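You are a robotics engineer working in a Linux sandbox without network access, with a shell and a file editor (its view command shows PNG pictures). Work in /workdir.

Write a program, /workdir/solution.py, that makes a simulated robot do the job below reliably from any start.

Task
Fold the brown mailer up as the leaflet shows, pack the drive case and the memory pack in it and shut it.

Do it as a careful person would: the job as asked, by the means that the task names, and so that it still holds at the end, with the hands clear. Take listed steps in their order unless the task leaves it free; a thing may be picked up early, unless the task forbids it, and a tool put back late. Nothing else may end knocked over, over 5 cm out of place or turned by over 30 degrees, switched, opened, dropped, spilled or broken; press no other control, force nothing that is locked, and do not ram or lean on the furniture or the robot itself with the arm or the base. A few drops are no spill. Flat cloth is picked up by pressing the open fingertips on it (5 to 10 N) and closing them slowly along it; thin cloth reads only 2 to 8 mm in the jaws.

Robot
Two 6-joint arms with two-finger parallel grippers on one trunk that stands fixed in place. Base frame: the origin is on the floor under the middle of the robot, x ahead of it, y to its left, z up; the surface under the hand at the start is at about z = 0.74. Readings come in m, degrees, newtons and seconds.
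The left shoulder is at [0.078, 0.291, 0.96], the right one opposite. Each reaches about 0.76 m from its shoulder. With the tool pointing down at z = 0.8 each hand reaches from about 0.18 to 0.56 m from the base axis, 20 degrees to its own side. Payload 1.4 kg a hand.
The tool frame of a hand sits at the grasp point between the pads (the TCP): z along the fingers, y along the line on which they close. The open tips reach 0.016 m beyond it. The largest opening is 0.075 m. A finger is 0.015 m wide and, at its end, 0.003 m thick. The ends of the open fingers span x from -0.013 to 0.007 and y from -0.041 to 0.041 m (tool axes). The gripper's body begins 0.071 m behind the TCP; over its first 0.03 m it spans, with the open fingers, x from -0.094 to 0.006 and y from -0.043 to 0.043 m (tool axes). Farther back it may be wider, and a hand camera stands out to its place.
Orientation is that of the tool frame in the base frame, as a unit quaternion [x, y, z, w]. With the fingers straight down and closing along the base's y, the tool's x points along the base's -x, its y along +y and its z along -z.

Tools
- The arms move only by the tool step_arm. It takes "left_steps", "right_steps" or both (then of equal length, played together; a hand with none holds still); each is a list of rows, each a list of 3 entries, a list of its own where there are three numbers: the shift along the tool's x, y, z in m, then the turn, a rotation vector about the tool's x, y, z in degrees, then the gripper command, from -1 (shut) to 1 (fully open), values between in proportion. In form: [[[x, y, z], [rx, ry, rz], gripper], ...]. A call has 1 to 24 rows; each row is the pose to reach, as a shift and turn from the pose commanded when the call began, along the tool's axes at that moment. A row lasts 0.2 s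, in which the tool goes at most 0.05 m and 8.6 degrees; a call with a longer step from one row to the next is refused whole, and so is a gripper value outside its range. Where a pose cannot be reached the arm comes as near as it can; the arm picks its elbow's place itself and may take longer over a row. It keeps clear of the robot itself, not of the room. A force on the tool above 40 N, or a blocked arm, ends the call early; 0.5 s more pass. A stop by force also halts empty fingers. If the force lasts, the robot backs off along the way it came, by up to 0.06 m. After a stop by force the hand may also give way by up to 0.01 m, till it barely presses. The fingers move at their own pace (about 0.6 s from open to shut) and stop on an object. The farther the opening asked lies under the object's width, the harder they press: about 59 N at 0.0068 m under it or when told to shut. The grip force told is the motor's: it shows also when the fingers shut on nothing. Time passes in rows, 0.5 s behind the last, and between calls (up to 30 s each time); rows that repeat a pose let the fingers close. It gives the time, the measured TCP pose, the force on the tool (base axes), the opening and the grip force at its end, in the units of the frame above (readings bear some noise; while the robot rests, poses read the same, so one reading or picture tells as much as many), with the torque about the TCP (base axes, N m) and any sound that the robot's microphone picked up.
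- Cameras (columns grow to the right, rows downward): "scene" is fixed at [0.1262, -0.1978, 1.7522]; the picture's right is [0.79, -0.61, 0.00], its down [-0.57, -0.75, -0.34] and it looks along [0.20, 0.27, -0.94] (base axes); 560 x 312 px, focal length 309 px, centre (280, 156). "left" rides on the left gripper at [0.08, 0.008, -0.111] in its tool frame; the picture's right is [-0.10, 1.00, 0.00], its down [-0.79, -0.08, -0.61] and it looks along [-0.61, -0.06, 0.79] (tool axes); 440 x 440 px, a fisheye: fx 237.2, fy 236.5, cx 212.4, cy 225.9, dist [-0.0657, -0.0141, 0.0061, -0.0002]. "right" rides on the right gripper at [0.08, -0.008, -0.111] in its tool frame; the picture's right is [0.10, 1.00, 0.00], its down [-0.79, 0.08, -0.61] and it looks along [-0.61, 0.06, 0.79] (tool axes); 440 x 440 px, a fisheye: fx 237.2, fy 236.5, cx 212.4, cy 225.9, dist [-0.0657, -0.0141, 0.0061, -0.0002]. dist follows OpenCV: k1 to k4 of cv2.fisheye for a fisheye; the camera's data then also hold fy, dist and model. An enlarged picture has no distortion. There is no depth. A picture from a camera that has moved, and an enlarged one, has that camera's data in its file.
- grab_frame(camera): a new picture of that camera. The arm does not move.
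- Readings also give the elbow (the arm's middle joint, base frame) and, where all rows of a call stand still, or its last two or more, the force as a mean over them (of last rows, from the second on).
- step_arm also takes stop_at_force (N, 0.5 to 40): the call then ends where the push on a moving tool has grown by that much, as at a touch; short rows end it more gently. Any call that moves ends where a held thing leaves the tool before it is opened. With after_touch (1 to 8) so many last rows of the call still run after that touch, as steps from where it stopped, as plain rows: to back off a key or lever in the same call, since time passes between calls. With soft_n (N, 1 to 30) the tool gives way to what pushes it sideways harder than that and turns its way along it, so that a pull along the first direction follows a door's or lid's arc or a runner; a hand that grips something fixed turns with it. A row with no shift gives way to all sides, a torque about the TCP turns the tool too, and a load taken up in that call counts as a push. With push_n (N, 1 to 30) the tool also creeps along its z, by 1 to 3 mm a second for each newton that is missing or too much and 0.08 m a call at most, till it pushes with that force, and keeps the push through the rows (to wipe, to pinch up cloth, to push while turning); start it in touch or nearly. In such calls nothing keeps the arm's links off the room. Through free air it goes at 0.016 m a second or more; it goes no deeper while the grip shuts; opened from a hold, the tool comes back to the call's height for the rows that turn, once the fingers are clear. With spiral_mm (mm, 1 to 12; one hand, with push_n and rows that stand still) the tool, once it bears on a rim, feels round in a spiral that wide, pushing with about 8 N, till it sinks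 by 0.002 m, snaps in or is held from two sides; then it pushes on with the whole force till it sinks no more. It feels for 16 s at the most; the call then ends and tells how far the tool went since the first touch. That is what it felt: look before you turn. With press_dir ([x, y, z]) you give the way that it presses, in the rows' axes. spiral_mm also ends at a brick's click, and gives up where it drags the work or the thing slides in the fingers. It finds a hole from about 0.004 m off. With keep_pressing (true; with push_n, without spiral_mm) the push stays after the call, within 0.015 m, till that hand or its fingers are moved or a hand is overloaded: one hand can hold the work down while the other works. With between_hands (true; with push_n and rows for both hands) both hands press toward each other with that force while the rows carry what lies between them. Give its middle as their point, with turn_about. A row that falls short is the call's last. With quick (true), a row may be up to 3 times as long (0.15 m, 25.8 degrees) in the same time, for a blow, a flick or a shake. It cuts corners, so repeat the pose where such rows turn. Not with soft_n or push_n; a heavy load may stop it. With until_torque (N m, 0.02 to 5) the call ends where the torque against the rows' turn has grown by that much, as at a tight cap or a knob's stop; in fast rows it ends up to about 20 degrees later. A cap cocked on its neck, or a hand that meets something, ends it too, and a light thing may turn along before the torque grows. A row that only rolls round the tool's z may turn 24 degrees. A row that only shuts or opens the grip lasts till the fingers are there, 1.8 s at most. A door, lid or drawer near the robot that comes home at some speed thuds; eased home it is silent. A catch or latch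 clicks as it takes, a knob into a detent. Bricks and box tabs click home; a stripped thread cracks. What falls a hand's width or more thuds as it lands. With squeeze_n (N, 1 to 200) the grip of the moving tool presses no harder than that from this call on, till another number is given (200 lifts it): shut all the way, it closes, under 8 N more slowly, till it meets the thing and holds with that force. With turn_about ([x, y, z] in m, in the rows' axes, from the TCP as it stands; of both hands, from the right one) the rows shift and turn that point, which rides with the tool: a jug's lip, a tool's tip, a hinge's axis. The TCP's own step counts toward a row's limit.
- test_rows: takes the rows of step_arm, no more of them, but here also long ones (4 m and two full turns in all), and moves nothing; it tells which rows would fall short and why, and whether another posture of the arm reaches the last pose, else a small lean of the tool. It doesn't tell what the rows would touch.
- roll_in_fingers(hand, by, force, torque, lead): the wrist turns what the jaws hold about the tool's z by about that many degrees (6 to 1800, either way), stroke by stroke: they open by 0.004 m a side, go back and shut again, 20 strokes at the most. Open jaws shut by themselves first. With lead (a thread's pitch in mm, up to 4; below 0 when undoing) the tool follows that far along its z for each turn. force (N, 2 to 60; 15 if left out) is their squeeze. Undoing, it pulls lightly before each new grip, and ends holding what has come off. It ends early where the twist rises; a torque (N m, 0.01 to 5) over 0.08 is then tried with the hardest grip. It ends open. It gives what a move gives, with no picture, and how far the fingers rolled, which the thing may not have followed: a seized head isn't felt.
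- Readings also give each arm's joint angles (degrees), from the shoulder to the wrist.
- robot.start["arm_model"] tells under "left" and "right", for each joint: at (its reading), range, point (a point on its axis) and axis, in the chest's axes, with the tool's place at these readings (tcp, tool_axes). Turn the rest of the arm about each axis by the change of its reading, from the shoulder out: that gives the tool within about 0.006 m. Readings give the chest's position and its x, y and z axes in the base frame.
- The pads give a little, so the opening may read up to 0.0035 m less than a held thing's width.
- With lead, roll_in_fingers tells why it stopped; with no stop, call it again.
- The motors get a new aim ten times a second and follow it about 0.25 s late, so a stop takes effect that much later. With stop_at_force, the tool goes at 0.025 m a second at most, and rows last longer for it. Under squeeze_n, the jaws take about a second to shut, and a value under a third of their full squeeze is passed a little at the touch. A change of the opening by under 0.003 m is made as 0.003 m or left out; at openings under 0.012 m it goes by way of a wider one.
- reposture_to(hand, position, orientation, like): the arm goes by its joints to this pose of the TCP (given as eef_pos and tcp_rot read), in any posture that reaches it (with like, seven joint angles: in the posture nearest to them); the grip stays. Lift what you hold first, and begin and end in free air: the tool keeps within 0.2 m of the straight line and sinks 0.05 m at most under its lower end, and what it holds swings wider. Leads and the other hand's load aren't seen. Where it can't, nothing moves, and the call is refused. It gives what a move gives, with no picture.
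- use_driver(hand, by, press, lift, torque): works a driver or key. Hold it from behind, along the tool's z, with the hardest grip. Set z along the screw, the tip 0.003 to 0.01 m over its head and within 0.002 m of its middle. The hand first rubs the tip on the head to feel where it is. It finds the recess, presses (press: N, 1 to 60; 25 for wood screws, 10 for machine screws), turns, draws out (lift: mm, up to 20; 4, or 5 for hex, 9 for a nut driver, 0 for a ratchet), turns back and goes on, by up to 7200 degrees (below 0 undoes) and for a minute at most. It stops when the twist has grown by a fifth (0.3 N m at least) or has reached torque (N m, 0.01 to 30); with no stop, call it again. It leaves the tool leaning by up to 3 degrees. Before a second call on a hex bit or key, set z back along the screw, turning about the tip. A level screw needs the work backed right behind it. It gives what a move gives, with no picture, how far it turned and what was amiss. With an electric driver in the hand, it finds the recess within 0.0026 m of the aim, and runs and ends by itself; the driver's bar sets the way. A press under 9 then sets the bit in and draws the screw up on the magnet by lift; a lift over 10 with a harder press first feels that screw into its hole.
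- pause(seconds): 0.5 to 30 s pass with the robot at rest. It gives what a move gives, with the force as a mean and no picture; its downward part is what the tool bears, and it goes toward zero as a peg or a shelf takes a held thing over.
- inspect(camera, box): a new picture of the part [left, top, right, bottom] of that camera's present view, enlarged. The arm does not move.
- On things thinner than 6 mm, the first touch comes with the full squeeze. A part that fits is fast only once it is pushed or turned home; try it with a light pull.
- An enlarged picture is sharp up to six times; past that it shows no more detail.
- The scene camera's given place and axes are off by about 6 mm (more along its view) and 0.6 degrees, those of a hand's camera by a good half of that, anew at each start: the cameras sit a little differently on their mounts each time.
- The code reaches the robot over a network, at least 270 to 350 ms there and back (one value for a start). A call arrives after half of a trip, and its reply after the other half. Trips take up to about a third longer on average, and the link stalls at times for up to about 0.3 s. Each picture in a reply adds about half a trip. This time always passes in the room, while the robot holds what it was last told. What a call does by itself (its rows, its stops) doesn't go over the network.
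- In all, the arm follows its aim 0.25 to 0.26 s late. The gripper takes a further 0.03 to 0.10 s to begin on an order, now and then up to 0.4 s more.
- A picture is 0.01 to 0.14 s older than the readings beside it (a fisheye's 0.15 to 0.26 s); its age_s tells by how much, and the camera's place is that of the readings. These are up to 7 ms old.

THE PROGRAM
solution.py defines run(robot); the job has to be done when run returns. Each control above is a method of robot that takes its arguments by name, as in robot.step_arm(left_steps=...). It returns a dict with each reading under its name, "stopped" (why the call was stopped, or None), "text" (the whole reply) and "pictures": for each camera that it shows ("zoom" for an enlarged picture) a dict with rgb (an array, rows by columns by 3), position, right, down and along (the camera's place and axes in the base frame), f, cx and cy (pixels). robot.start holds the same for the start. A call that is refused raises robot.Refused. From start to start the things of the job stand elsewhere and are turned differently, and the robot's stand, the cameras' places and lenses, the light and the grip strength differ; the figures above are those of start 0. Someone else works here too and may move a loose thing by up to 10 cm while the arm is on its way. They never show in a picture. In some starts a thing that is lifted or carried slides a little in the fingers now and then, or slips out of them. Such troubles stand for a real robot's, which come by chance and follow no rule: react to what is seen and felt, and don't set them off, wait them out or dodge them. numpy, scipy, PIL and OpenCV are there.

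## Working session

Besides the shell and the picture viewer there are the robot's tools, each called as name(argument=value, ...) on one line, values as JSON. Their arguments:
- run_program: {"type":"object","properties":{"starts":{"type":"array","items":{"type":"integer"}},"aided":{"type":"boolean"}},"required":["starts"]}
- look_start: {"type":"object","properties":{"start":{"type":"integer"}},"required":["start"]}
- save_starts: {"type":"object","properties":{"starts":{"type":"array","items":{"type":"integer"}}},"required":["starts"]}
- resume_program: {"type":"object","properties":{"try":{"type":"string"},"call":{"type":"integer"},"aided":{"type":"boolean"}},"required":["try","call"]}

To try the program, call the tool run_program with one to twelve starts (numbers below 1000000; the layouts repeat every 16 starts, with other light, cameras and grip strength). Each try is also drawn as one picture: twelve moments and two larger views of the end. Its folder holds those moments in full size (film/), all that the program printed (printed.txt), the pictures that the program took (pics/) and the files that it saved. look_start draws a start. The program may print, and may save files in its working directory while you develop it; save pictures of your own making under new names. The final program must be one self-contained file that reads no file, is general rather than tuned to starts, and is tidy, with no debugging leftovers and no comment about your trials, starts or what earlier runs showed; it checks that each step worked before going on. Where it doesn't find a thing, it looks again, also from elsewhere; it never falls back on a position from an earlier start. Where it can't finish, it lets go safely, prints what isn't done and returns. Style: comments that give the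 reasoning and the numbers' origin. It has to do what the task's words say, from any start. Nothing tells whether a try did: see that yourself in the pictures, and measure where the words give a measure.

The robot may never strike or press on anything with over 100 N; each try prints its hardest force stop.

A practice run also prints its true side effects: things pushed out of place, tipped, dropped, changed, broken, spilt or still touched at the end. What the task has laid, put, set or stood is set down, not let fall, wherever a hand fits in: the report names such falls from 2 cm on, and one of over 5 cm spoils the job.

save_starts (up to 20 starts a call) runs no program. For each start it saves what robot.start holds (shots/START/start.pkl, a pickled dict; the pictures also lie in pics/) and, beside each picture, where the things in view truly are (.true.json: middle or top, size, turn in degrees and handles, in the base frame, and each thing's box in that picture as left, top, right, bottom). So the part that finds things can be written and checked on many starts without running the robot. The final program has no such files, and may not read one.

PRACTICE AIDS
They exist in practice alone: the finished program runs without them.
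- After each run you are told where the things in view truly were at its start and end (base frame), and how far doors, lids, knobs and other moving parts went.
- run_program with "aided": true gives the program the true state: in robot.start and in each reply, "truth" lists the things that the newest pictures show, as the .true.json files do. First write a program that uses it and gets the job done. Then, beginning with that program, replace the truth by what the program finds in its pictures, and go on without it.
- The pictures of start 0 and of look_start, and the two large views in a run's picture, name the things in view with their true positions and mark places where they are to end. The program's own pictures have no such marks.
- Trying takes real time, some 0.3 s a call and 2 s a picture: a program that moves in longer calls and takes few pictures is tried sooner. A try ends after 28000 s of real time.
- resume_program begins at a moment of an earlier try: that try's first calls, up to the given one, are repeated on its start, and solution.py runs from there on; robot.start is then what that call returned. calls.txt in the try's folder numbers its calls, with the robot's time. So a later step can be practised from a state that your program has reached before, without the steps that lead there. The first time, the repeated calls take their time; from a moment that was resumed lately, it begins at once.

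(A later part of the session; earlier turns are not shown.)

```bash
cd /workdir && ls dev dev/src && cmp solution.py dev/final_108.py && echo same && wc -l solution.py
```

```text
dev:
a1.py
a2.py
a3.py
bodyB.pkl
build.sh
cal.pkl
cal1.py
cal2.py
cal3.py
cal4.py
cal5.py
cast.py
cast2.py
clear.py
col.py
col2.py
devutil.py
dry.py
e1.py
e10.py
e11.py
e12.py
e13.py
e14.py
e15.py
e16.py
e17.py
e18.py
e19.py
e2.py
e20.py
e21.py
e22.py
e23.py
e24.py
e25.py
e26.py
e27.py
e28.py
e29.py
e3.py
e30.py
e31.py
e32.py
e33.py
e34.py
e35.py
e36.py
e37.py
e38.py
e39.py
e4.py
e40.py
e5.py
e6.py
e7.py
e8.py
e9.py
edges.py
edges2.py
final.py
final_108.py
final_113.py
fit0.py
ft.py
fv.py
geo.py
it0.py
last.sh
lg.py
lib0.py
mont.py
off.py
outl.py
p1.py
p10.py
p11.py
p12.py
p13.py
p14.py
p15.py
p2.py
p3.py
p4.py
p5.py
p6.py
p7.py
p8.py
p9.py
packed.py
peek.py
pr.sh
rect1.py
rect2.py
rolls.py
src
src_083
src_086
src_097
src_103
src_107
src_113
src_old
sub.py
sv1.py
sv2.py
sv3.py
sv4.py
sv5.py
sv6.py
sv7.py
tip0.py
tip1.py
tr.py
v.py
x0.py
x1.py
x2.py
x3.py
x4.py
x5.py
x6.py

dev/src:
10_geom.py
20_arm.py
30_view.py
40_mailer.py
44_survey.py
46_fit.py
50_rig.py
55_free.py
60_calib.py
70_work.py
72_walls.py
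74_sides.py
77_pack.py
78_lid.py
80_run.py
same
2507 solution.py
```

```bash
cd /workdir && cat dev/src/74_sides.py
```

```text
# ------------------------------------------------------------------ ears and side walls

class Sides(Work):
    """Leaflet, steps 3 to 5, first on the left and then on the right."""

    def pinch_front(self, side):
        """Take the standing front wall from above; that holds the mailer and keeps the wall up.

        It is held 3 degrees short of upright: 1 degree past it, the side's inner wall lands on its edge.
        """
        T = self.box.hand(side, (-56.6, 57, 40), -90, 31, -90, roll=3)
        over = T @ pose(-60 * Z)
        self.rig.move({self.arm[side]: self.reach(side, over, grip_for(56)) + [over] + stroke(over, T, 12)
                       + [(T, NO_LOAD, SHUT)] * 6})
        self.pinched(side, "the front wall")

    def ear_finger(self, wall, side, deg, clear=0.0):
        """Shut fingers against the outside of an ear that is folded by `deg`."""
        ear, along = (wall + " ear", side), np.interp(deg, (85, 125), (128, 133))
        # Past a right angle the push would lay the back wall over, so by then the finger is low down.
        spot = (-82 if wall == "front" else np.interp(deg, (50, 115), (80, 70)), side * along, -4 - clear)
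        at = apply(self.box.panel_poses({ear: deg}, np.eye(4))[ear], spot) * (1, side, 1)
        if wall == "front":
            return self.box.hand(side, at, -85, 46, -80)
        heading = np.interp(deg, (0, 118, 146), (-2, 32, 46))       # swings the hand round the lid's wing
        return self.box.hand(side, at, heading, 50, heading - 88)

    def fold_ear(self, wall, side, top):
        """Push an ear round to `top` degrees. The finger begins behind a flat ear, wherever it stands now."""
        rig, arm = self.rig, self.arm[side]
        flat = min(self.box.fold[wall + " ear", side], -8)

        def push(deg):
            T, ahead = (self.ear_finger(wall, side, deg, c) for c in (0, -1))
            return T, 1.6 * (ahead - T)[:3, 3]

        # The finger passes the back ear's edge with 14 mm to spare, twice what friction can cost.
        # The arm trails its aim, so it waits beside the ear, or it would cut the corner.
        first, near = (self.ear_finger(wall, side, flat, c) for c in (14 if wall == "front" else 22, 10))
        before = shifted(first, self.way(side, (0, 45, 35)))
        rig.move({arm: self.reach(side, before, SHUT) + [before] * 2 + stroke(before, first, 15)
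                  + stroke(first, near, 6)})
        note(self, arm, f'near {arm.tip_error()}')  # dbg
        for a, b in ((flat, 35), (35, 80), (80, top)):      # short calls let the soft arm keep up
            rig.move({arm: [push(deg) for deg in steps(a, b, 8)]})
            note(self, arm, f'{b} {arm.tip_error()}')  # dbg
        self.dwell(5)
        note(self, arm, f'dwelt {arm.tip_error()}')  # dbg
        short = np.linalg.norm(arm.tip_error())
        path = [self.ear_finger(wall, side, a) for a in steps(top, 75, 12)]
        rig.move({arm: path + stroke(path[-1], shifted(path[-1], self.way(side, (0, 65, 55))), 20)})
        # A tip that has slid along the ear to its crease stays a whole lever, 40 mm, short.
        require(short < 20, "the finger did not get round with the ear")

    def nudge_lid(self, side):
        """Push the lid upright by a wing, so that the back wall stands as steep as it can."""
        def at(deg, v=108):
            u, z = polar(123, deg)
            return self.box.hand(side, (54 + u, v, z), 0, 55, -90)

        first = self.box.fold["back"] - 15
        beside = at(first, 165)
        self.rig.move({self.arm[side]: self.reach(side, beside, SHUT) + stroke(beside, at(first), 20)
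                       + [at(a) for a in (*steps(first, 93, 4), *steps(93, 77, 3))] + stroke(at(77), at(68, 165), 20)})

    def side_hand(self, side, v, z, opening, lean):
        """Fingers across a side wall, the end of the outer one's pad at (v, z)."""
        T = self.box.hand(side, (-22, v, z), 0, lean, -90, (0, opening / 2, TIP))
        tip = apply(T, (0, side * opening / 2, TIP))
        R = rot(self.way(1, -Y), np.interp(v, (105, 145), (18, 0)))     # keeps the motor off the lid
        return pose(tip - R @ tip, R) @ T

    def side_rows(self, side, rows):
        """Waypoints from rows of (v, z, opening, lean, push along v, push along z)."""
        return [(self.side_hand(side, *row[:4]), self.way(side, (0, *row[4:])), grip_for(row[2]))
                for row in rows]

    def get_under_side(self, side, z):
        """Slide the shut fingers, z mm over the table, till they are under the outer wall."""
        first = self.side_hand(side, 238, z, 0, 50)
        over, near = shifted(first, 60 * Z), shifted(first, 12 * Z)
        rows = [(v, z, 0, 50, np.interp(v, (150, 180), (-2, 0)), 0) for v in steps(238, 150, 11)]
        self.rig.move({self.arm[side]: self.reach(side, over, SHUT) + stroke(over, near, 15) + stroke(near, first, 4)
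                       + self.side_rows(side, rows + [(150, 6, 0, 50, -2, 0)])})

    def raise_side(self, side):
        """Push the outer wall upright."""
        rows = []
        for a in steps(8, 92, 7):
            (v, z), (dv, dz) = polar(53, a), polar(1, a + 90)
            rows.append((93 + v - 4 * dv, 1.4 + z - 4 * dz, 0, 53, 2.5 * dv, 2.5 * dz))
        self.rig.move({self.arm[side]: self.side_rows(side, rows)})
        self.dwell(3)

    def roll_side(self, side):
        """One finger rolls the inner wall over the ears and down while the other keeps the outer up."""
        rig, arm = self.rig, self.arm[side]

        def by_inner(v, z, opening, lean, *push):
            dv, dz = polar(opening, -lean)
            return (v + dv, z + dz, opening, lean, *push)

        first = 86 + 0.65 * (self.box.fold["top", side] + self.box.fold["inner", side])
        v, z = polar(17, first)
        rig.move({arm: self.side_rows(side, [by_inner(*row, 55, -2, lift) for *row, lift in (
            (96, 60, 6, 1.3), (96, 68, 14, 1.3), (95, 74, 22, 1.3),
            (93 + v, 62.6 + z, 30, 1), (93 + v, 62.6 + z, 30, 0.5))])})
        note(self, arm, 'up', (0, -side * arm.opening / 2, TIP))  # dbg
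        over = []
        for a in steps(first, 215, 7):
            r, lean = np.interp(a, (first, 180), (17, 22)), np.interp(a, (120, 160, 215), (55, 40, 0))
            v, z = polar(r, a)
            opening = max(30 * (a < 170), (np.interp(a, (160, 190), (7, 0.5)) - v) / np.cos(lean * DEG))
            dv, dz = polar(np.interp(a - first, (0, 25), (2.5, 150 / r)), a + 88)
            over.append(by_inner(93 + v, 62.6 + z, opening, lean, min(dv, -1), dz))
        for i in range(0, len(over), 3):        # short calls let the soft arm keep up
            rig.move({arm: self.side_rows(side, over[i:i + 3])})
            note(self, arm, i, (0, -side * arm.opening / 2, TIP))  # dbg
        self.box.fold.update({("top", side): 55, ("inner", side): 45})      # if it were let go now

    def clamp_side(self, side):
        """Reach down both faces of the rolled wall and squeeze; gripped higher up, the tabs jam on the floor."""
        rig, arm = self.rig, self.arm[side]
        deep = self.side_hand(side, 95, 17, 32, 0)
        for force in (1.5, 3, 4.5):
            rig.move({arm: [(T, -force * Z, grip_for(32)) for T in stroke(arm.goal, deep, 6) + [deep] * 2]})
            note(self, arm, 'deep', (0, side * arm.opening / 2, TIP))  # dbg
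            rig.move({arm: [(self.side_hand(side, 95, 17, g, 0), -Z, SHUT) for g in (24, 15, 9, 9, 9)]})
            note(self, arm, f'shut {arm.opening}')  # dbg
            if 7 < arm.opening < 10.5:      # three layers of card
                return
        raise Failed("the side wall did not close round the ears")

    def click_tabs(self, side):
        """Push the inner wall down in a loosened grip, and rock it till its tabs find their slots."""
        rig, arm, heard = self.rig, self.arm[side], self.rig.clicks

        def rocked(deg, torque, force):
            T = self.side_hand(side, 95 + 0.8 * deg, 17, 9 + 0.8 * deg, -deg)
            return T, np.r_[-force * Z, torque * side * self.way(1, X)]

        rig.move({arm: [rocked(0, 0, f) for f in (0, 0, 5, 10, 15, 20)]}, squeeze_n=18)
        for deg, torque in ((1, 0.5), (2, 0.9), (4, 1.0), (6, 1.0), (9, 1.0)):
            rig.move({arm: [rocked(deg, torque, 20)] * 2})
            note(self, arm, deg)  # dbg
            if rig.clicks > heard:
                break
        rig.move({arm: [rocked(0, torque * f, 20 * f) for f in (0.7, 0.4, 0, 0)]})
        rig.move({arm: [arm.goal] * 2}, squeeze_n=200)

    def take_side(self, side):
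        """Take a finished side wall from above."""
        self.go(side, self.side_hand(side, 104, 88, 32, 0), grip_for(32))
        self.rig.move({self.arm[side]: [self.side_hand(side, 104, z, 32, 0) for z in steps(88, 45, 10)]})
        self.clamp_side(side)

    def secure(self, side):
        """Hold the mailer on the bench: the right hand by the front wall, the left by its finished side."""
        if self.holder is self.arm[side]:
            return
        if self.holder:             # the left hand has just closed its side and is still shut on it
            self.let_go(-side, 70)
        elif side < 0:
            self.stand_by(1)
            if self.again:
                self.review("front", ("outer", 1))
            self.pinch_front(side)
        else:
            self.review(("outer", -1))
            self.take_side(side)
        self.look({"front": 88, "back": 88})
        self.hold(side)
        self.carry(BENCH)
        self.press(side, 12.5 - 1.5 * side)
        self.review("back", ("back ear", -side), ("front ear", -side))

    def fold_ears(self, side):
        box = self.box
        self.secure(-side)
        for wall, top in (("back", 146), ("front", 134)):
            ear = wall + " ear", side
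            if ear not in self.ears_in:
                self.fold_ear(wall, side, top)
                self.look({ear: 83, "back": 86})        # where an ear rests that the finger has kept hold of
                require(box.fold[ear] > 60, "an ear did not stay folded")
                self.ears_in.add(ear)

    def close_side(self, side):
        rig, box = self.rig, self.box
        self.secure(-side)
        if side > 0:
            self.nudge_lid(side)
            self.look({"back": 87, ("inner", side): box.fold["inner", side]})
            require(box.fold["back"] > 80, "the back wall has sunk back")
            self.get_under_side(side, 6)        # its edge was bent up by some 15 mm
        else:                       # this side lies flat, so the mailer is tipped to let the finger under it
            flat = rig.left.goal
            high = self.tipped(np.array([0, 94, 0]), -12, 0) @ flat
            rig.move({rig.left: [flat] + stroke(flat, high, 12, 3)})
            self.get_under_side(side, 12)
            rig.move({rig.left: stroke(high, flat, 12, 2)})
            self.press(1, 12)
            self.look({("outer", side): 28})
            require(box.fold["outer", side] > 12, "the finger did not get under the side")
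        self.raise_side(side)
        self.look({("outer", side): 90})
        require(box.fold["outer", side] > 75, "the side wall did not come up")
        heard = rig.clicks
        self.roll_side(side)
        for _ in range(3):
            self.clamp_side(side)
            self.click_tabs(side)
            if rig.clicks > heard:
                box.fold.update({(part, side): 90 for part in ("outer", "top", "inner")})
                return
        raise Failed("the tabs did not click")

    def press_ridge(self, side):
        """Let go of a side and press its ridge level, on the inner edge; if the tips slip off it, farther out.

        The tabs click when they are 1 mm in their slots; some 20 N take them in fully.
        """
        rig, arm = self.rig, self.arm[side]
        middle = side * apply(inv(self.box.frame) @ arm.loaded_pose(), TIP * Z)[1]
        self.let_go(side, 75)
        rig.move({arm: [(arm.goal, NO_LOAD, SHUT)] * 3})
        for inward in (3.5, 1):
            over, T = (self.side_hand(side, middle - inward, z, 0, 0) for z in (76, 66))
            rig.move({arm: stroke(arm.goal, over, 6)})
            rig.settle(arm)
            note(self, arm, f'over {middle:.1f}')  # dbg
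            rig.move({arm: stroke(over, T, 4) + [(T, -f * Z) for f in steps(0, 22, 3)]})
            self.dwell(3)
            note(self, arm, 'ridge')  # dbg
            on_it = arm.tip()[2] > TABLE + 54
            self.rise(side, 25)
            if on_it:
                break

    def press_home(self):
        """Each hand presses its ridge while the other keeps the mailer from tipping; then the sides must hold."""
        if not self.again:
            self.press_ridge(-1)
            self.take_side(-1)
            self.press_ridge(1)
            self.let_go(-1, 70)
        for side in self.arm:
            self.stand_by(side)
        upright = {("outer", side): 90 for side in self.arm}
        self.look({"lid": 0, **upright})
        require(all(self.box.fold[wall] > 80 for wall in upright), "a side has come open")
        self.box.fold.update(upright)
```

```bash
cd /workdir && python3 dev/final.py /tmp/wip.py; diff dev/final_108.py /tmp/wip.py; cmp solution.py dev/final_108.py && echo "solution still 108"
```

```text
unused ['_', '__init__', 'run']
undefined []
2518 lines; long: []
1307a1308
>         self.ears_in = set()
1723c1724
<         ear, along = (wall + " ear", side), np.interp(deg, (85, 125), (126, 133))
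---
>         ear, along = (wall + " ear", side), np.interp(deg, (85, 125), (128, 133))
1729,1730c1730,1731
<         return self.box.hand(side, at, np.interp(deg, (0, 118, 146), (-12, 32, 46)), 50,
<                              np.interp(deg, (0, 118, 146), (-100, -56, -42)))
---
>         heading = np.interp(deg, (0, 118, 146), (-2, 32, 46))       # swings the hand round the lid's wing
>         return self.box.hand(side, at, heading, 50, heading - 88)
1732a1734
>         """Push an ear round to `top` degrees. The finger begins behind a flat ear, wherever it stands now."""
1734c1736
<         now = self.box.fold[wall + " ear", side]
---
>         flat = min(self.box.fold[wall + " ear", side], -8)
1740c1742,1744
<         first = self.ear_finger(wall, side, now, 14)
---
>         # The finger passes the back ear's edge with 14 mm to spare, twice what friction can cost.
>         # The arm trails its aim, so it waits beside the ear, or it would cut the corner.
>         first, near = (self.ear_finger(wall, side, flat, c) for c in (14 if wall == "front" else 22, 10))
1742,1743c1746,1749
<         rig.move({arm: self.reach(side, before, SHUT) + stroke(before, first, 15)})
<         rig.move({arm: [push(a) for a in steps(now, top, 8)] + [push(top)]})
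---
>         rig.move({arm: self.reach(side, before, SHUT) + [before] * 2 + stroke(before, first, 15)
>                   + stroke(first, near, 6)})
>         for a, b in ((flat, 35), (35, 80), (80, top)):      # short calls let the soft arm keep up
>             rig.move({arm: [push(deg) for deg in steps(a, b, 8)]})
1744a1751
>         short = np.linalg.norm(arm.tip_error())
1746a1754,1755
>         # A tip that has slid along the ear to its crease stays a whole lever, 40 mm, short.
>         require(short < 20, "the finger did not get round with the ear")
1771,1776c1780,1786
<     def get_under_side(self, side):
<         """Slide the shut fingers along the table till they are under the outer wall."""
<         first = self.side_hand(side, 238, 6, 0, 50)
<         over = shifted(first, 60 * Z)
<         self.rig.move({self.arm[side]: self.reach(side, over, SHUT) + stroke(over, first, 15) + self.side_rows(
<             side, [(v, 6, 0, 50, np.interp(v, (150, 180), (-2, 0)), 0) for v in steps(238, 150, 11)])})
---
>     def get_under_side(self, side, z):
>         """Slide the shut fingers, z mm over the table, till they are under the outer wall."""
>         first = self.side_hand(side, 238, z, 0, 50)
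>         over, near = shifted(first, 60 * Z), shifted(first, 12 * Z)
>         rows = [(v, z, 0, 50, np.interp(v, (150, 180), (-2, 0)), 0) for v in steps(238, 150, 11)]
>         self.rig.move({self.arm[side]: self.reach(side, over, SHUT) + stroke(over, near, 15) + stroke(near, first, 4)
>                        + self.side_rows(side, rows + [(150, 6, 0, 50, -2, 0)])})
1869c1879
<             if box.fold[ear] < 60:      # an ear that the finger has kept hold of rests at 82 to 85 degrees
---
>             if ear not in self.ears_in:
1871c1881
<                 self.look({ear: 83, "back": 86})
---
>                 self.look({ear: 83, "back": 86})        # where an ear rests that the finger has kept hold of
1872a1883
>                 self.ears_in.add(ear)
1881c1892
<             self.get_under_side(side)
---
>             self.get_under_side(side, 6)        # its edge was bent up by some 15 mm
1886c1897
<             self.get_under_side(side)
---
>             self.get_under_side(side, 12)
1962,1963d1972
<             if score > 0.65:
<                 break
1965a1975,1976
>             if score > 0.65:
>                 break
solution still 108
```

```bash
cd /workdir && cat dev/src/70_work.py dev/src/80_run.py; cat dev/off.py; cat dev/x2.py dev/x6.py dev/x0.py; cat dev/final.py
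```

```text
# ------------------------------------------------------------------ what all steps share

BENCH = (420, 0, 0)     # where the mailer is worked on once its walls stand: in both arms' reach


class Work:
    """The robot at the mailer. Figures are for the left side (1) and mirrored for the right (-1)."""

    def __init__(self, rig):
        self.rig, self.arm = rig, {1: rig.left, -1: rig.right}
        self.box = self.table = None
        self.items = [Item("memory pack", (84, 44, 17), white=True, squeeze=16, turn=0, lean=30, roll=0),
                      Item("drive case", (104, 38, 16), white=False, squeeze=20, turn=90, lean=8, roll=14)]
        self.holder = self.in_hand = None       # the arm that holds the mailer, and the mailer in its frame
        self.ears_in = set()
        self.again = 0                          # how often the present step has failed

    def way(self, side, v):
        """A direction given in the mailer's frame, in the base frame."""
        return self.box.frame[:3, :3] @ np.multiply(v, (1, side, 1))

    def things(self, but=None):
        """Points on all that the hands must keep off."""
        return np.concatenate([self.box.points(), self.table.points] + [
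            item.points() for item in self.items if item.place is not None and item is not but])

    def reach(self, side, T, grip=None):
        """The way to T through free air."""
        arm = self.arm[side]
        arm.grip = arm.grip if grip is None else grip
        return free_way(self.rig, arm, T, self.things())

    def go(self, side, T, grip=None):
        """Take an empty hand to T; that also lifts any limit on its squeeze."""
        self.rig.move({self.arm[side]: self.reach(side, T, grip) + [T]}, squeeze_n=200)

    def stand_by(self, side):
        """Go beside the mailer, out of the other hand's way and with the camera on the work."""
        self.go(side, Mailer(BENCH).hand(side, (0, 230, 110), -60, 20, -90))
        if self.arm[side].adrift:
            self.rig.find_command(self.arm[side])

    def rise(self, side, by):
        arm = self.arm[side]
        self.rig.move({arm: [(arm.goal, arm.load / 2), arm.goal] + stroke(arm.goal, shifted(arm.goal, by * Z), 20)})

    def back_off(self):
        """Let go of everything and stand by. A hand that is held up tries the next way out."""
        self.rig.carrying = self.holder = None
        for side, arm in self.arm.items():
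            T, grip = arm.goal, grip_for(min(arm.opening + 16, 75))
            with suppress(Failed):
                self.rig.move({arm: [(T, arm.load / 2), T] + [(T, NO_LOAD, grip)] * 3})
            for out in (-50 * T[:3, 2], 50 * Z):
                with suppress(Failed):
                    self.rig.move({arm: stroke(arm.goal, shifted(arm.goal, out), 12)})
                    break
        for side in self.arm:
            with suppress(Failed):
                self.stand_by(side)

    def come_down(self, side, T, force, grip):
        """Bring the fingertips down to T from above and press there."""
        over = shifted(T, 30 * Z)
        self.rig.move({self.arm[side]: self.reach(side, over, grip) + [over] + stroke(over, T, 7)
                       + [(T, -f * Z) for f in steps(0, force, 6)]})

    def hold_floor(self, side, spot, heading, lean, toward, force):
        """Hold flat card down. Each millimetre of error in height adds a newton, so the reading has the last word."""
        self.come_down(side, self.box.hand(side, (*spot, THICK), heading, lean, toward), force, SHUT)
        excess = self.arm[side].force[2] - force
        if abs(excess) > 2.5:
            self.press(side, force - np.clip(excess, -5, 12))

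    def press(self, side, force):
        arm = self.arm[side]
        self.rig.move({arm: [(arm.goal, (arm.load[2] - force) / 2 * Z), (arm.goal, -force * Z)]})

    def dwell(self, seconds):
        """Hold still: a crease takes its set, 0.6 of the angle held, within a few seconds."""
        self.rig.pause(seconds)

    def look(self, expected=None):
        """Measure where the mailer is, and the folds named in `expected`, which gives their likely angles."""
        rig, box = self.rig, self.box
        self.track()
        box.fold.update(expected or {})
        views = [] if rig.scene_fix is None else [rig.overview(box.points())]
        fit_mailer(box, views + [rig.look(arm) for arm in rig.arms], list(expected or {}), self.table)
        if self.holder:
            self.in_hand = inv(self.holder.loaded_pose()) @ box.frame

    def review(self, *names):
        """Measure folds that should be as they last were."""
        self.look({name: self.box.fold[name] for name in names})

    def pinched(self, side, what):
        """Check that the shut hand has one thickness of card in it."""
        require(0.8 < self.arm[side].opening < 5, f"the fingers missed {what}")

    def hold(self, side):
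        """From now on the mailer goes with this hand, which is shut on it."""
        arm = self.arm[side]
        arm.goal = arm.loaded_pose()
        self.holder, self.in_hand = arm, inv(arm.goal) @ self.box.frame

    def track(self):
        """Take the mailer's place from the hand that holds it."""
        if self.holder:
            T = self.holder.loaded_pose()
            yaw, grip = place_of(T @ self.in_hand)[2], inv(self.in_hand)[:3, 3]
            self.box.place = np.r_[(T[:3, 3] - rot(Z, yaw) @ grip)[:2], yaw]

    def carry(self, place):
        """Slide the held mailer to `place`."""
        self.rig.move({self.holder: [F @ inv(self.in_hand)
                                     for F in stroke(self.box.frame, on_table(*place), 10, 3)]})
        self.track()

    def let_go(self, side, by):
        """Take the load off, or the hand would jump; then open and draw back along the fingers."""
        arm = self.arm[side]
        self.rig.move({arm: [(arm.goal, arm.load / 2), arm.goal] + [(arm.goal, NO_LOAD, grip_for(24))] * 3
                       + stroke(arm.goal, arm.goal @ pose(-by * Z), 15)})
        if self.holder is arm:
            self.holder = None

    def tipped(self, corner, sideways, forward):
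        """The motion that tips the lying mailer up about a corner: left side and lid go up."""
        M, R = self.box.frame, rot(-Y, forward) @ rot(X, sideways)
        return M @ pose(corner - R @ corner, R) @ inv(M)

    def against(self, T, force):
        """The holding hand's waypoint that takes up a force of the other hand's tips at T."""
        arm, level = self.holder, force * (1, 1, 0)
        lever = (apply(T, TIP * Z) - apply(arm.goal, TIP * Z)) / 1000
        return arm.goal, np.r_[arm.load[2] * Z - 0.7 * level, -0.7 * cross(lever, level) * Z]

    def push(self, arm, path):
        """Move through (pose, force, grip) waypoints while the holding hand braces."""
        paths = {arm: path}
        if self.holder:
            paths[self.holder] = [self.against(T, force) for T, force, _ in path]
        self.rig.move(paths)
        self.track()


# ------------------------------------------------------------------ the job

class Job(Walls, Packing, Lid):
    def make_room(self):
        self.clear_away(self.drag_frames(self.flat_place()))

    def agenda(self):
        """What is to be done, in the leaflet's order: (words, method, arguments)."""
        return [("making room round the mailer", self.make_room),
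                ("creasing the front and back wall", self.crease),
                ("standing the front wall up", self.stand_front),
                ("standing the back wall up", self.stand_back),
                ("folding the left ears in", self.fold_ears, 1),
                ("closing the left side", self.close_side, 1),
                ("folding the right ears in", self.fold_ears, -1),
                ("closing the right side", self.close_side, -1),
                ("pressing the sides home", self.press_home),
                ("packing the memory pack", self.pack_memory),
                ("packing the drive case", self.pack_drive),
                ("folding the flap", self.fold_flap),
                ("folding the left wing", self.fold_wing, 1),
                ("folding the right wing", self.fold_wing, -1),
                ("shutting the lid", self.shut)]

    def succeeds(self, words, step, *arguments):
        """Run a step. After a failure the hands let go, and it begins anew with a look at how things are."""
        keep(self, step.__name__ + ''.join('LR'[a < 0] for a in arguments))  # dbg
        for self.again in range(5):
            try:
                step(*arguments)
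                return True
            except (Failed, ValueError) as why:     # the latter from a fit that had nothing to go on
                print(f"Trouble in {words}: {why}.")
                trouble()  # dbg
                self.back_off()
        return False

    def do(self, agenda):
        for i, step in enumerate(agenda):
            if not self.succeeds(*step):
                print("Not done: " + ", ".join(words for words, *_ in agenda[i:]) + ".")
                return
        print("The mailer is folded, packed and shut.")


def run(robot):
    job = Job(Rig(robot))
    try:
        job.box, job.table = survey(job.rig)
    except Failed as why:
        print(f"Nothing is done: {why}.")
        return
    job.do(job.agenda())
# offline access to the sources
import glob,pickle
exec(''.join(open(f).read() for f in sorted(glob.glob('/workdir/dev/src/[1-8]*.py')))+open('/workdir/dev/devutil.py').read())
import os,functools
from builtins import print
def offline(path,cls=Work): return restore(None,base64.b64encode(open(path,'rb').read()),cls)
@functools.cache
def table_of(start): return offline(sorted(glob.glob(f'/workdir/runs/*_start{start}/Walls.pkl'))[-1]).table
def run_really(robot): resume(robot,'press_home',1)
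USE_TRUTH=False
_ag=Job.agenda
Job.agenda=lambda s:_ag(s)[:5]
USE_TRUTH=False
# builds the final solution.py: sources without the debug lines
import glob,re,ast,builtins,sys
text=''.join(open(f).read() for f in sorted(glob.glob('/workdir/dev/src/[1-8]*.py')))
text=''.join(l for l in text.splitlines(True) if not l.rstrip().endswith('# dbg'))
text=re.sub(r'\n{4,}','\n\n\n',text)
text=re.sub(r'\n+(# -{20})',r'\n\n\n\1',text).rstrip()+'\n'
out=(sys.argv[1:] or ['/workdir/solution.py'])[0]
open(out,'w').write(text)
tree=ast.parse(text)
for w in ('truth','note(','keep(','saw(','trouble(','dump_item','surveyed(','open(','pickle','dbg','TODO'):
    for i,l in enumerate(text.splitlines()):
        if w in l: print('LEFT',w,i+1,l.strip()[:120])
names=[n.id for n in ast.walk(tree) if isinstance(n,ast.Name) and isinstance(n.ctx,ast.Load)]+[n.attr for n in ast.walk(tree) if isinstance(n,ast.Attribute) and isinstance(n.ctx,ast.Load)]
defs={n.name for n in ast.walk(tree) if isinstance(n,(ast.FunctionDef,ast.ClassDef))}|{n.id for n in ast.walk(tree) if isinstance(n,ast.Name) and isinstance(n.ctx,ast.Store)}|{n.attr for n in ast.walk(tree) if isinstance(n,ast.Attribute) and isinstance(n.ctx,ast.Store)}|{(a.asname or a.name) for n in ast.walk(tree) if isinstance(n,(ast.Import,ast.ImportFrom)) for a in n.names}
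args={n.arg for n in ast.walk(tree) if isinstance(n,ast.arg)}|{n.name for n in ast.walk(tree) if isinstance(n,ast.ExceptHandler)}
print('unused',sorted(defs-set(names)))
print('undefined',sorted({n.id for n in ast.walk(tree) if isinstance(n,ast.Name)}-defs-args-set(dir(builtins))))
for f in ast.walk(tree):
    if isinstance(f,ast.FunctionDef):
        used={n.id for n in ast.walk(f) if isinstance(n,ast.Name) and isinstance(n.ctx,ast.Load)}
        un=({a.arg for a in f.args.args}|{n.id for n in ast.walk(f) if isinstance(n,ast.Name) and isinstance(n.ctx,ast.Store)})-used-{'self','_'}
        if un: print('unused in',f.name,un)
print(len(text.splitlines()),'lines; long:',[i+1 for i,l in enumerate(text.splitlines()) if len(l)>120])
```

```bash
cd /workdir && cat dev/dry.py | head -60; ls /tmp/earchk.py && cat /tmp/earchk.py; nproc
```

```text
# kinematic dry run of the whole job on a saved layout
import sys,json,time
exec(open('/workdir/dev/off.py').read())
import builtins
def dry(s,parts=(0,1,2,3)):
    st=pickle.load(open(f'/workdir/shots/{s}/start.pkl','rb')); st.setdefault('text','')
    T={}
    for f in glob.glob(f'/workdir/shots/{s}/pics/*.true.json'):
        d=json.load(open(f)); T.update({t['name']:t for t in (d['things'] if isinstance(d,dict) else d)})
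    tp=lambda n,o=0:np.r_[np.array(T[n]['centre'][:2])*1000,T[n]['yaw']+o]
    class Rb:
        start=st
        def pause(**k): return None
    rig=Rig(Rb); rig.take=lambda r:None; rig.reply={'stopped':None}
    for a in rig.arms: a.goal=a.true_pose()
    box=Mailer(tp('brown mailer',90))
    ex,ey,eyaw,lx=LAY[s]; F=on_table(ex,ey,eyaw); p=Plan()
    table=Table.__new__(Table); table.plan=p; table.top=p.cover([rectangle(0,700,-460,460)],F); table.inside=p.distance(~table.top)-4
    table.leaflet=p.distance(p.cover([rectangle(lx,lx+180,-230,210)],F)); table.points=np.concatenate([apply(F,[(lx+155*f,y,255*f) for y in range(-230,211,12)]) for f in np.linspace(0,1,22)])
    job=Job(rig); job.box,job.table=box,table; items=job.items
    if os.environ.get('CAL'):
        for a,b in zip(rig.arms,offline(os.environ['CAL']).rig.arms): a.error=b.error; a.goal=a.true_pose()
    for i in items: i.place=tp(i.name); i.find=(lambda i:lambda *a:((box.place if i.place is None else i.place).copy(),1))(i)
    leaf=cKDTree(table.points); worst={}
    def move(paths,**o):
        f=sys._getframe(1); name=f.f_code.co_name
        if name in ('push','go','come_down','bend','steer'): name=f.f_back.f_code.co_name+'>'+name
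        for k in range(max(map(len,paths.values()))):
            for arm,path in paths.items():
                if k>=len(path): continue
                pt=path[k]; Tt,load,arm.grip=(*pt,arm.grip)[:3] if isinstance(pt,tuple) else (pt,NO_LOAD,arm.grip)
                q,miss=arm.command_for(Tt,load); arm.q=arm.aim.copy(); arm.sent=q; arm.opening=37.5*(arm.grip+1); arm.force=np.zeros(3); arm.torque=np.zeros(3)
                H=hand_points(Tt,arm.opening); oth=rig.arms[arm is rig.left]
                mg=np.minimum(arm.aim-arm.low,arm.high-arm.aim)/DEG; m=dict(**{f'J{mg.argmin()+1}':mg.min()-float(os.environ.get('MARGIN',0))},miss=-miss+1,leaf=min(leaf.query(H)[0].min(),leaf.query(forearm_points(arm,arm.aim))[0].min()-38)-12,stand=gap_to_stand(arm.chain(q)[0])-2,hand=cKDTree(hand_points(oth.goal,oth.opening)).query(H)[0].min()-20)
                if name not in ('pick','set_down','shift','lay_on_table','put','run','through'): m['item']=cKDTree(np.concatenate([[(0,0,0)]]+[i.points() for i in items if i.place is not None])).query(H)[0].min()-10
                if 'press_ridge' in name or 'take_side' in name: m['lid']=cKDTree(box.points()[box.points()[:,2]>TABLE+68]).query(H)[0].min()-12
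                for kk,v in m.items():
                    if v<0: key=f'{name}/{arm.name[0]}/{kk}'; worst[key]=min(worst.get(key,0),round(v))
    rig.move=move; Sides.clamp_side=lambda s,side:move({s.arm[side]:[s.side_hand(side,95,17,g,0) for g in (32,9)]}); ct=Sides.click_tabs; job.click_tabs=lambda side:(ct(job,side),setattr(rig,'clicks',rig.clicks+1)); rig.settle=lambda *a,**k:None; rig.look=lambda a:None
    park(rig,*rig.arms)
    if os.environ.get("FX"): job.flat_place=lambda:(float(os.environ["FX"]),0,-15)
    fp=job.flat_place(); P0=[i.place.copy() for i in items]
    job.make_room()
    moved=[f'{i.name[:3]}->{i.place.round()}' for i,q in zip(items,P0) if np.abs(i.place-q).max()>1]
    for _,f,*a in job.agenda()[1:]:
        f(*a)
        if f.__name__=='press_home': box.place=box.place+eval(os.environ.get('SHIFT','0'))
    builtins.print(s,fp[0],*moved,worst)
LAY={0:(215,80,4,455),1:(250,-60,8,465),2:(272,-20,1,470),3:(222,-45,2,445),4:(278,0,7,465),5:(335,-60,-3,430),6:(240,-135,-2,465),7:(182,0,0,455),8:(352,-45,-1,465),9:(160,-110,-6,465),10:(170,25,0,460),11:(230,0,2,470),12:(305,-45,-1,470),13:(175,50,0,465),14:(150,20,2,470),15:(155,-80,-6,465)}
def require(c,m):
    if not c and ('room' in m or 'gets at' in m or 'free way' in m): builtins.print('REQ',m,[sys._getframe(k).f_code.co_name for k in (2,3,4)])
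def print(*a,**k): pass
dump_item=note=keep=in_box=item_error=print
def look(self,e=None):
    self.track(); self.box.fold.update(e or {})
Work.look=look; Packing.holds=Packing.search=lambda *a:None
if __name__=='__main__':
    for s in sys.argv[1:]: dry(int(s))
/tmp/earchk.py
exec(open('/workdir/dev/off.py').read())
import builtins
for d in sorted(glob.glob('/workdir/runs/10[57]_start*')):
    out=[]
    for side,n in ((1,'close_sideL'),(-1,'close_sideR')):
        w=restore(None,base64.b64encode(open(f'{d}/{n}.pkl','rb').read())); arm=w.arm[side]
        w.box.fold['back']=87
        leaf=cKDTree(w.table.points); it=cKDTree(np.concatenate([i.points() for i in w.items]))
        for c in (14,22):
            T=w.ear_finger('back',side,-12,c); r=[]
            for P in (shifted(T,w.way(side,(0,45,35))),T):
                q,miss=arm.angles_for(P,arm.home); H=hand_points(P,0)
                r.append((-miss,(np.minimum(q-arm.low,arm.high-q)/DEG).min(),min(leaf.query(H)[0].min(),leaf.query(forearm_points(arm,q))[0].min()-38),it.query(H)[0].min()))
            out.append(np.min(r,0).round().astype(int).tolist())
    builtins.print(d[-3:],*out)
2
```

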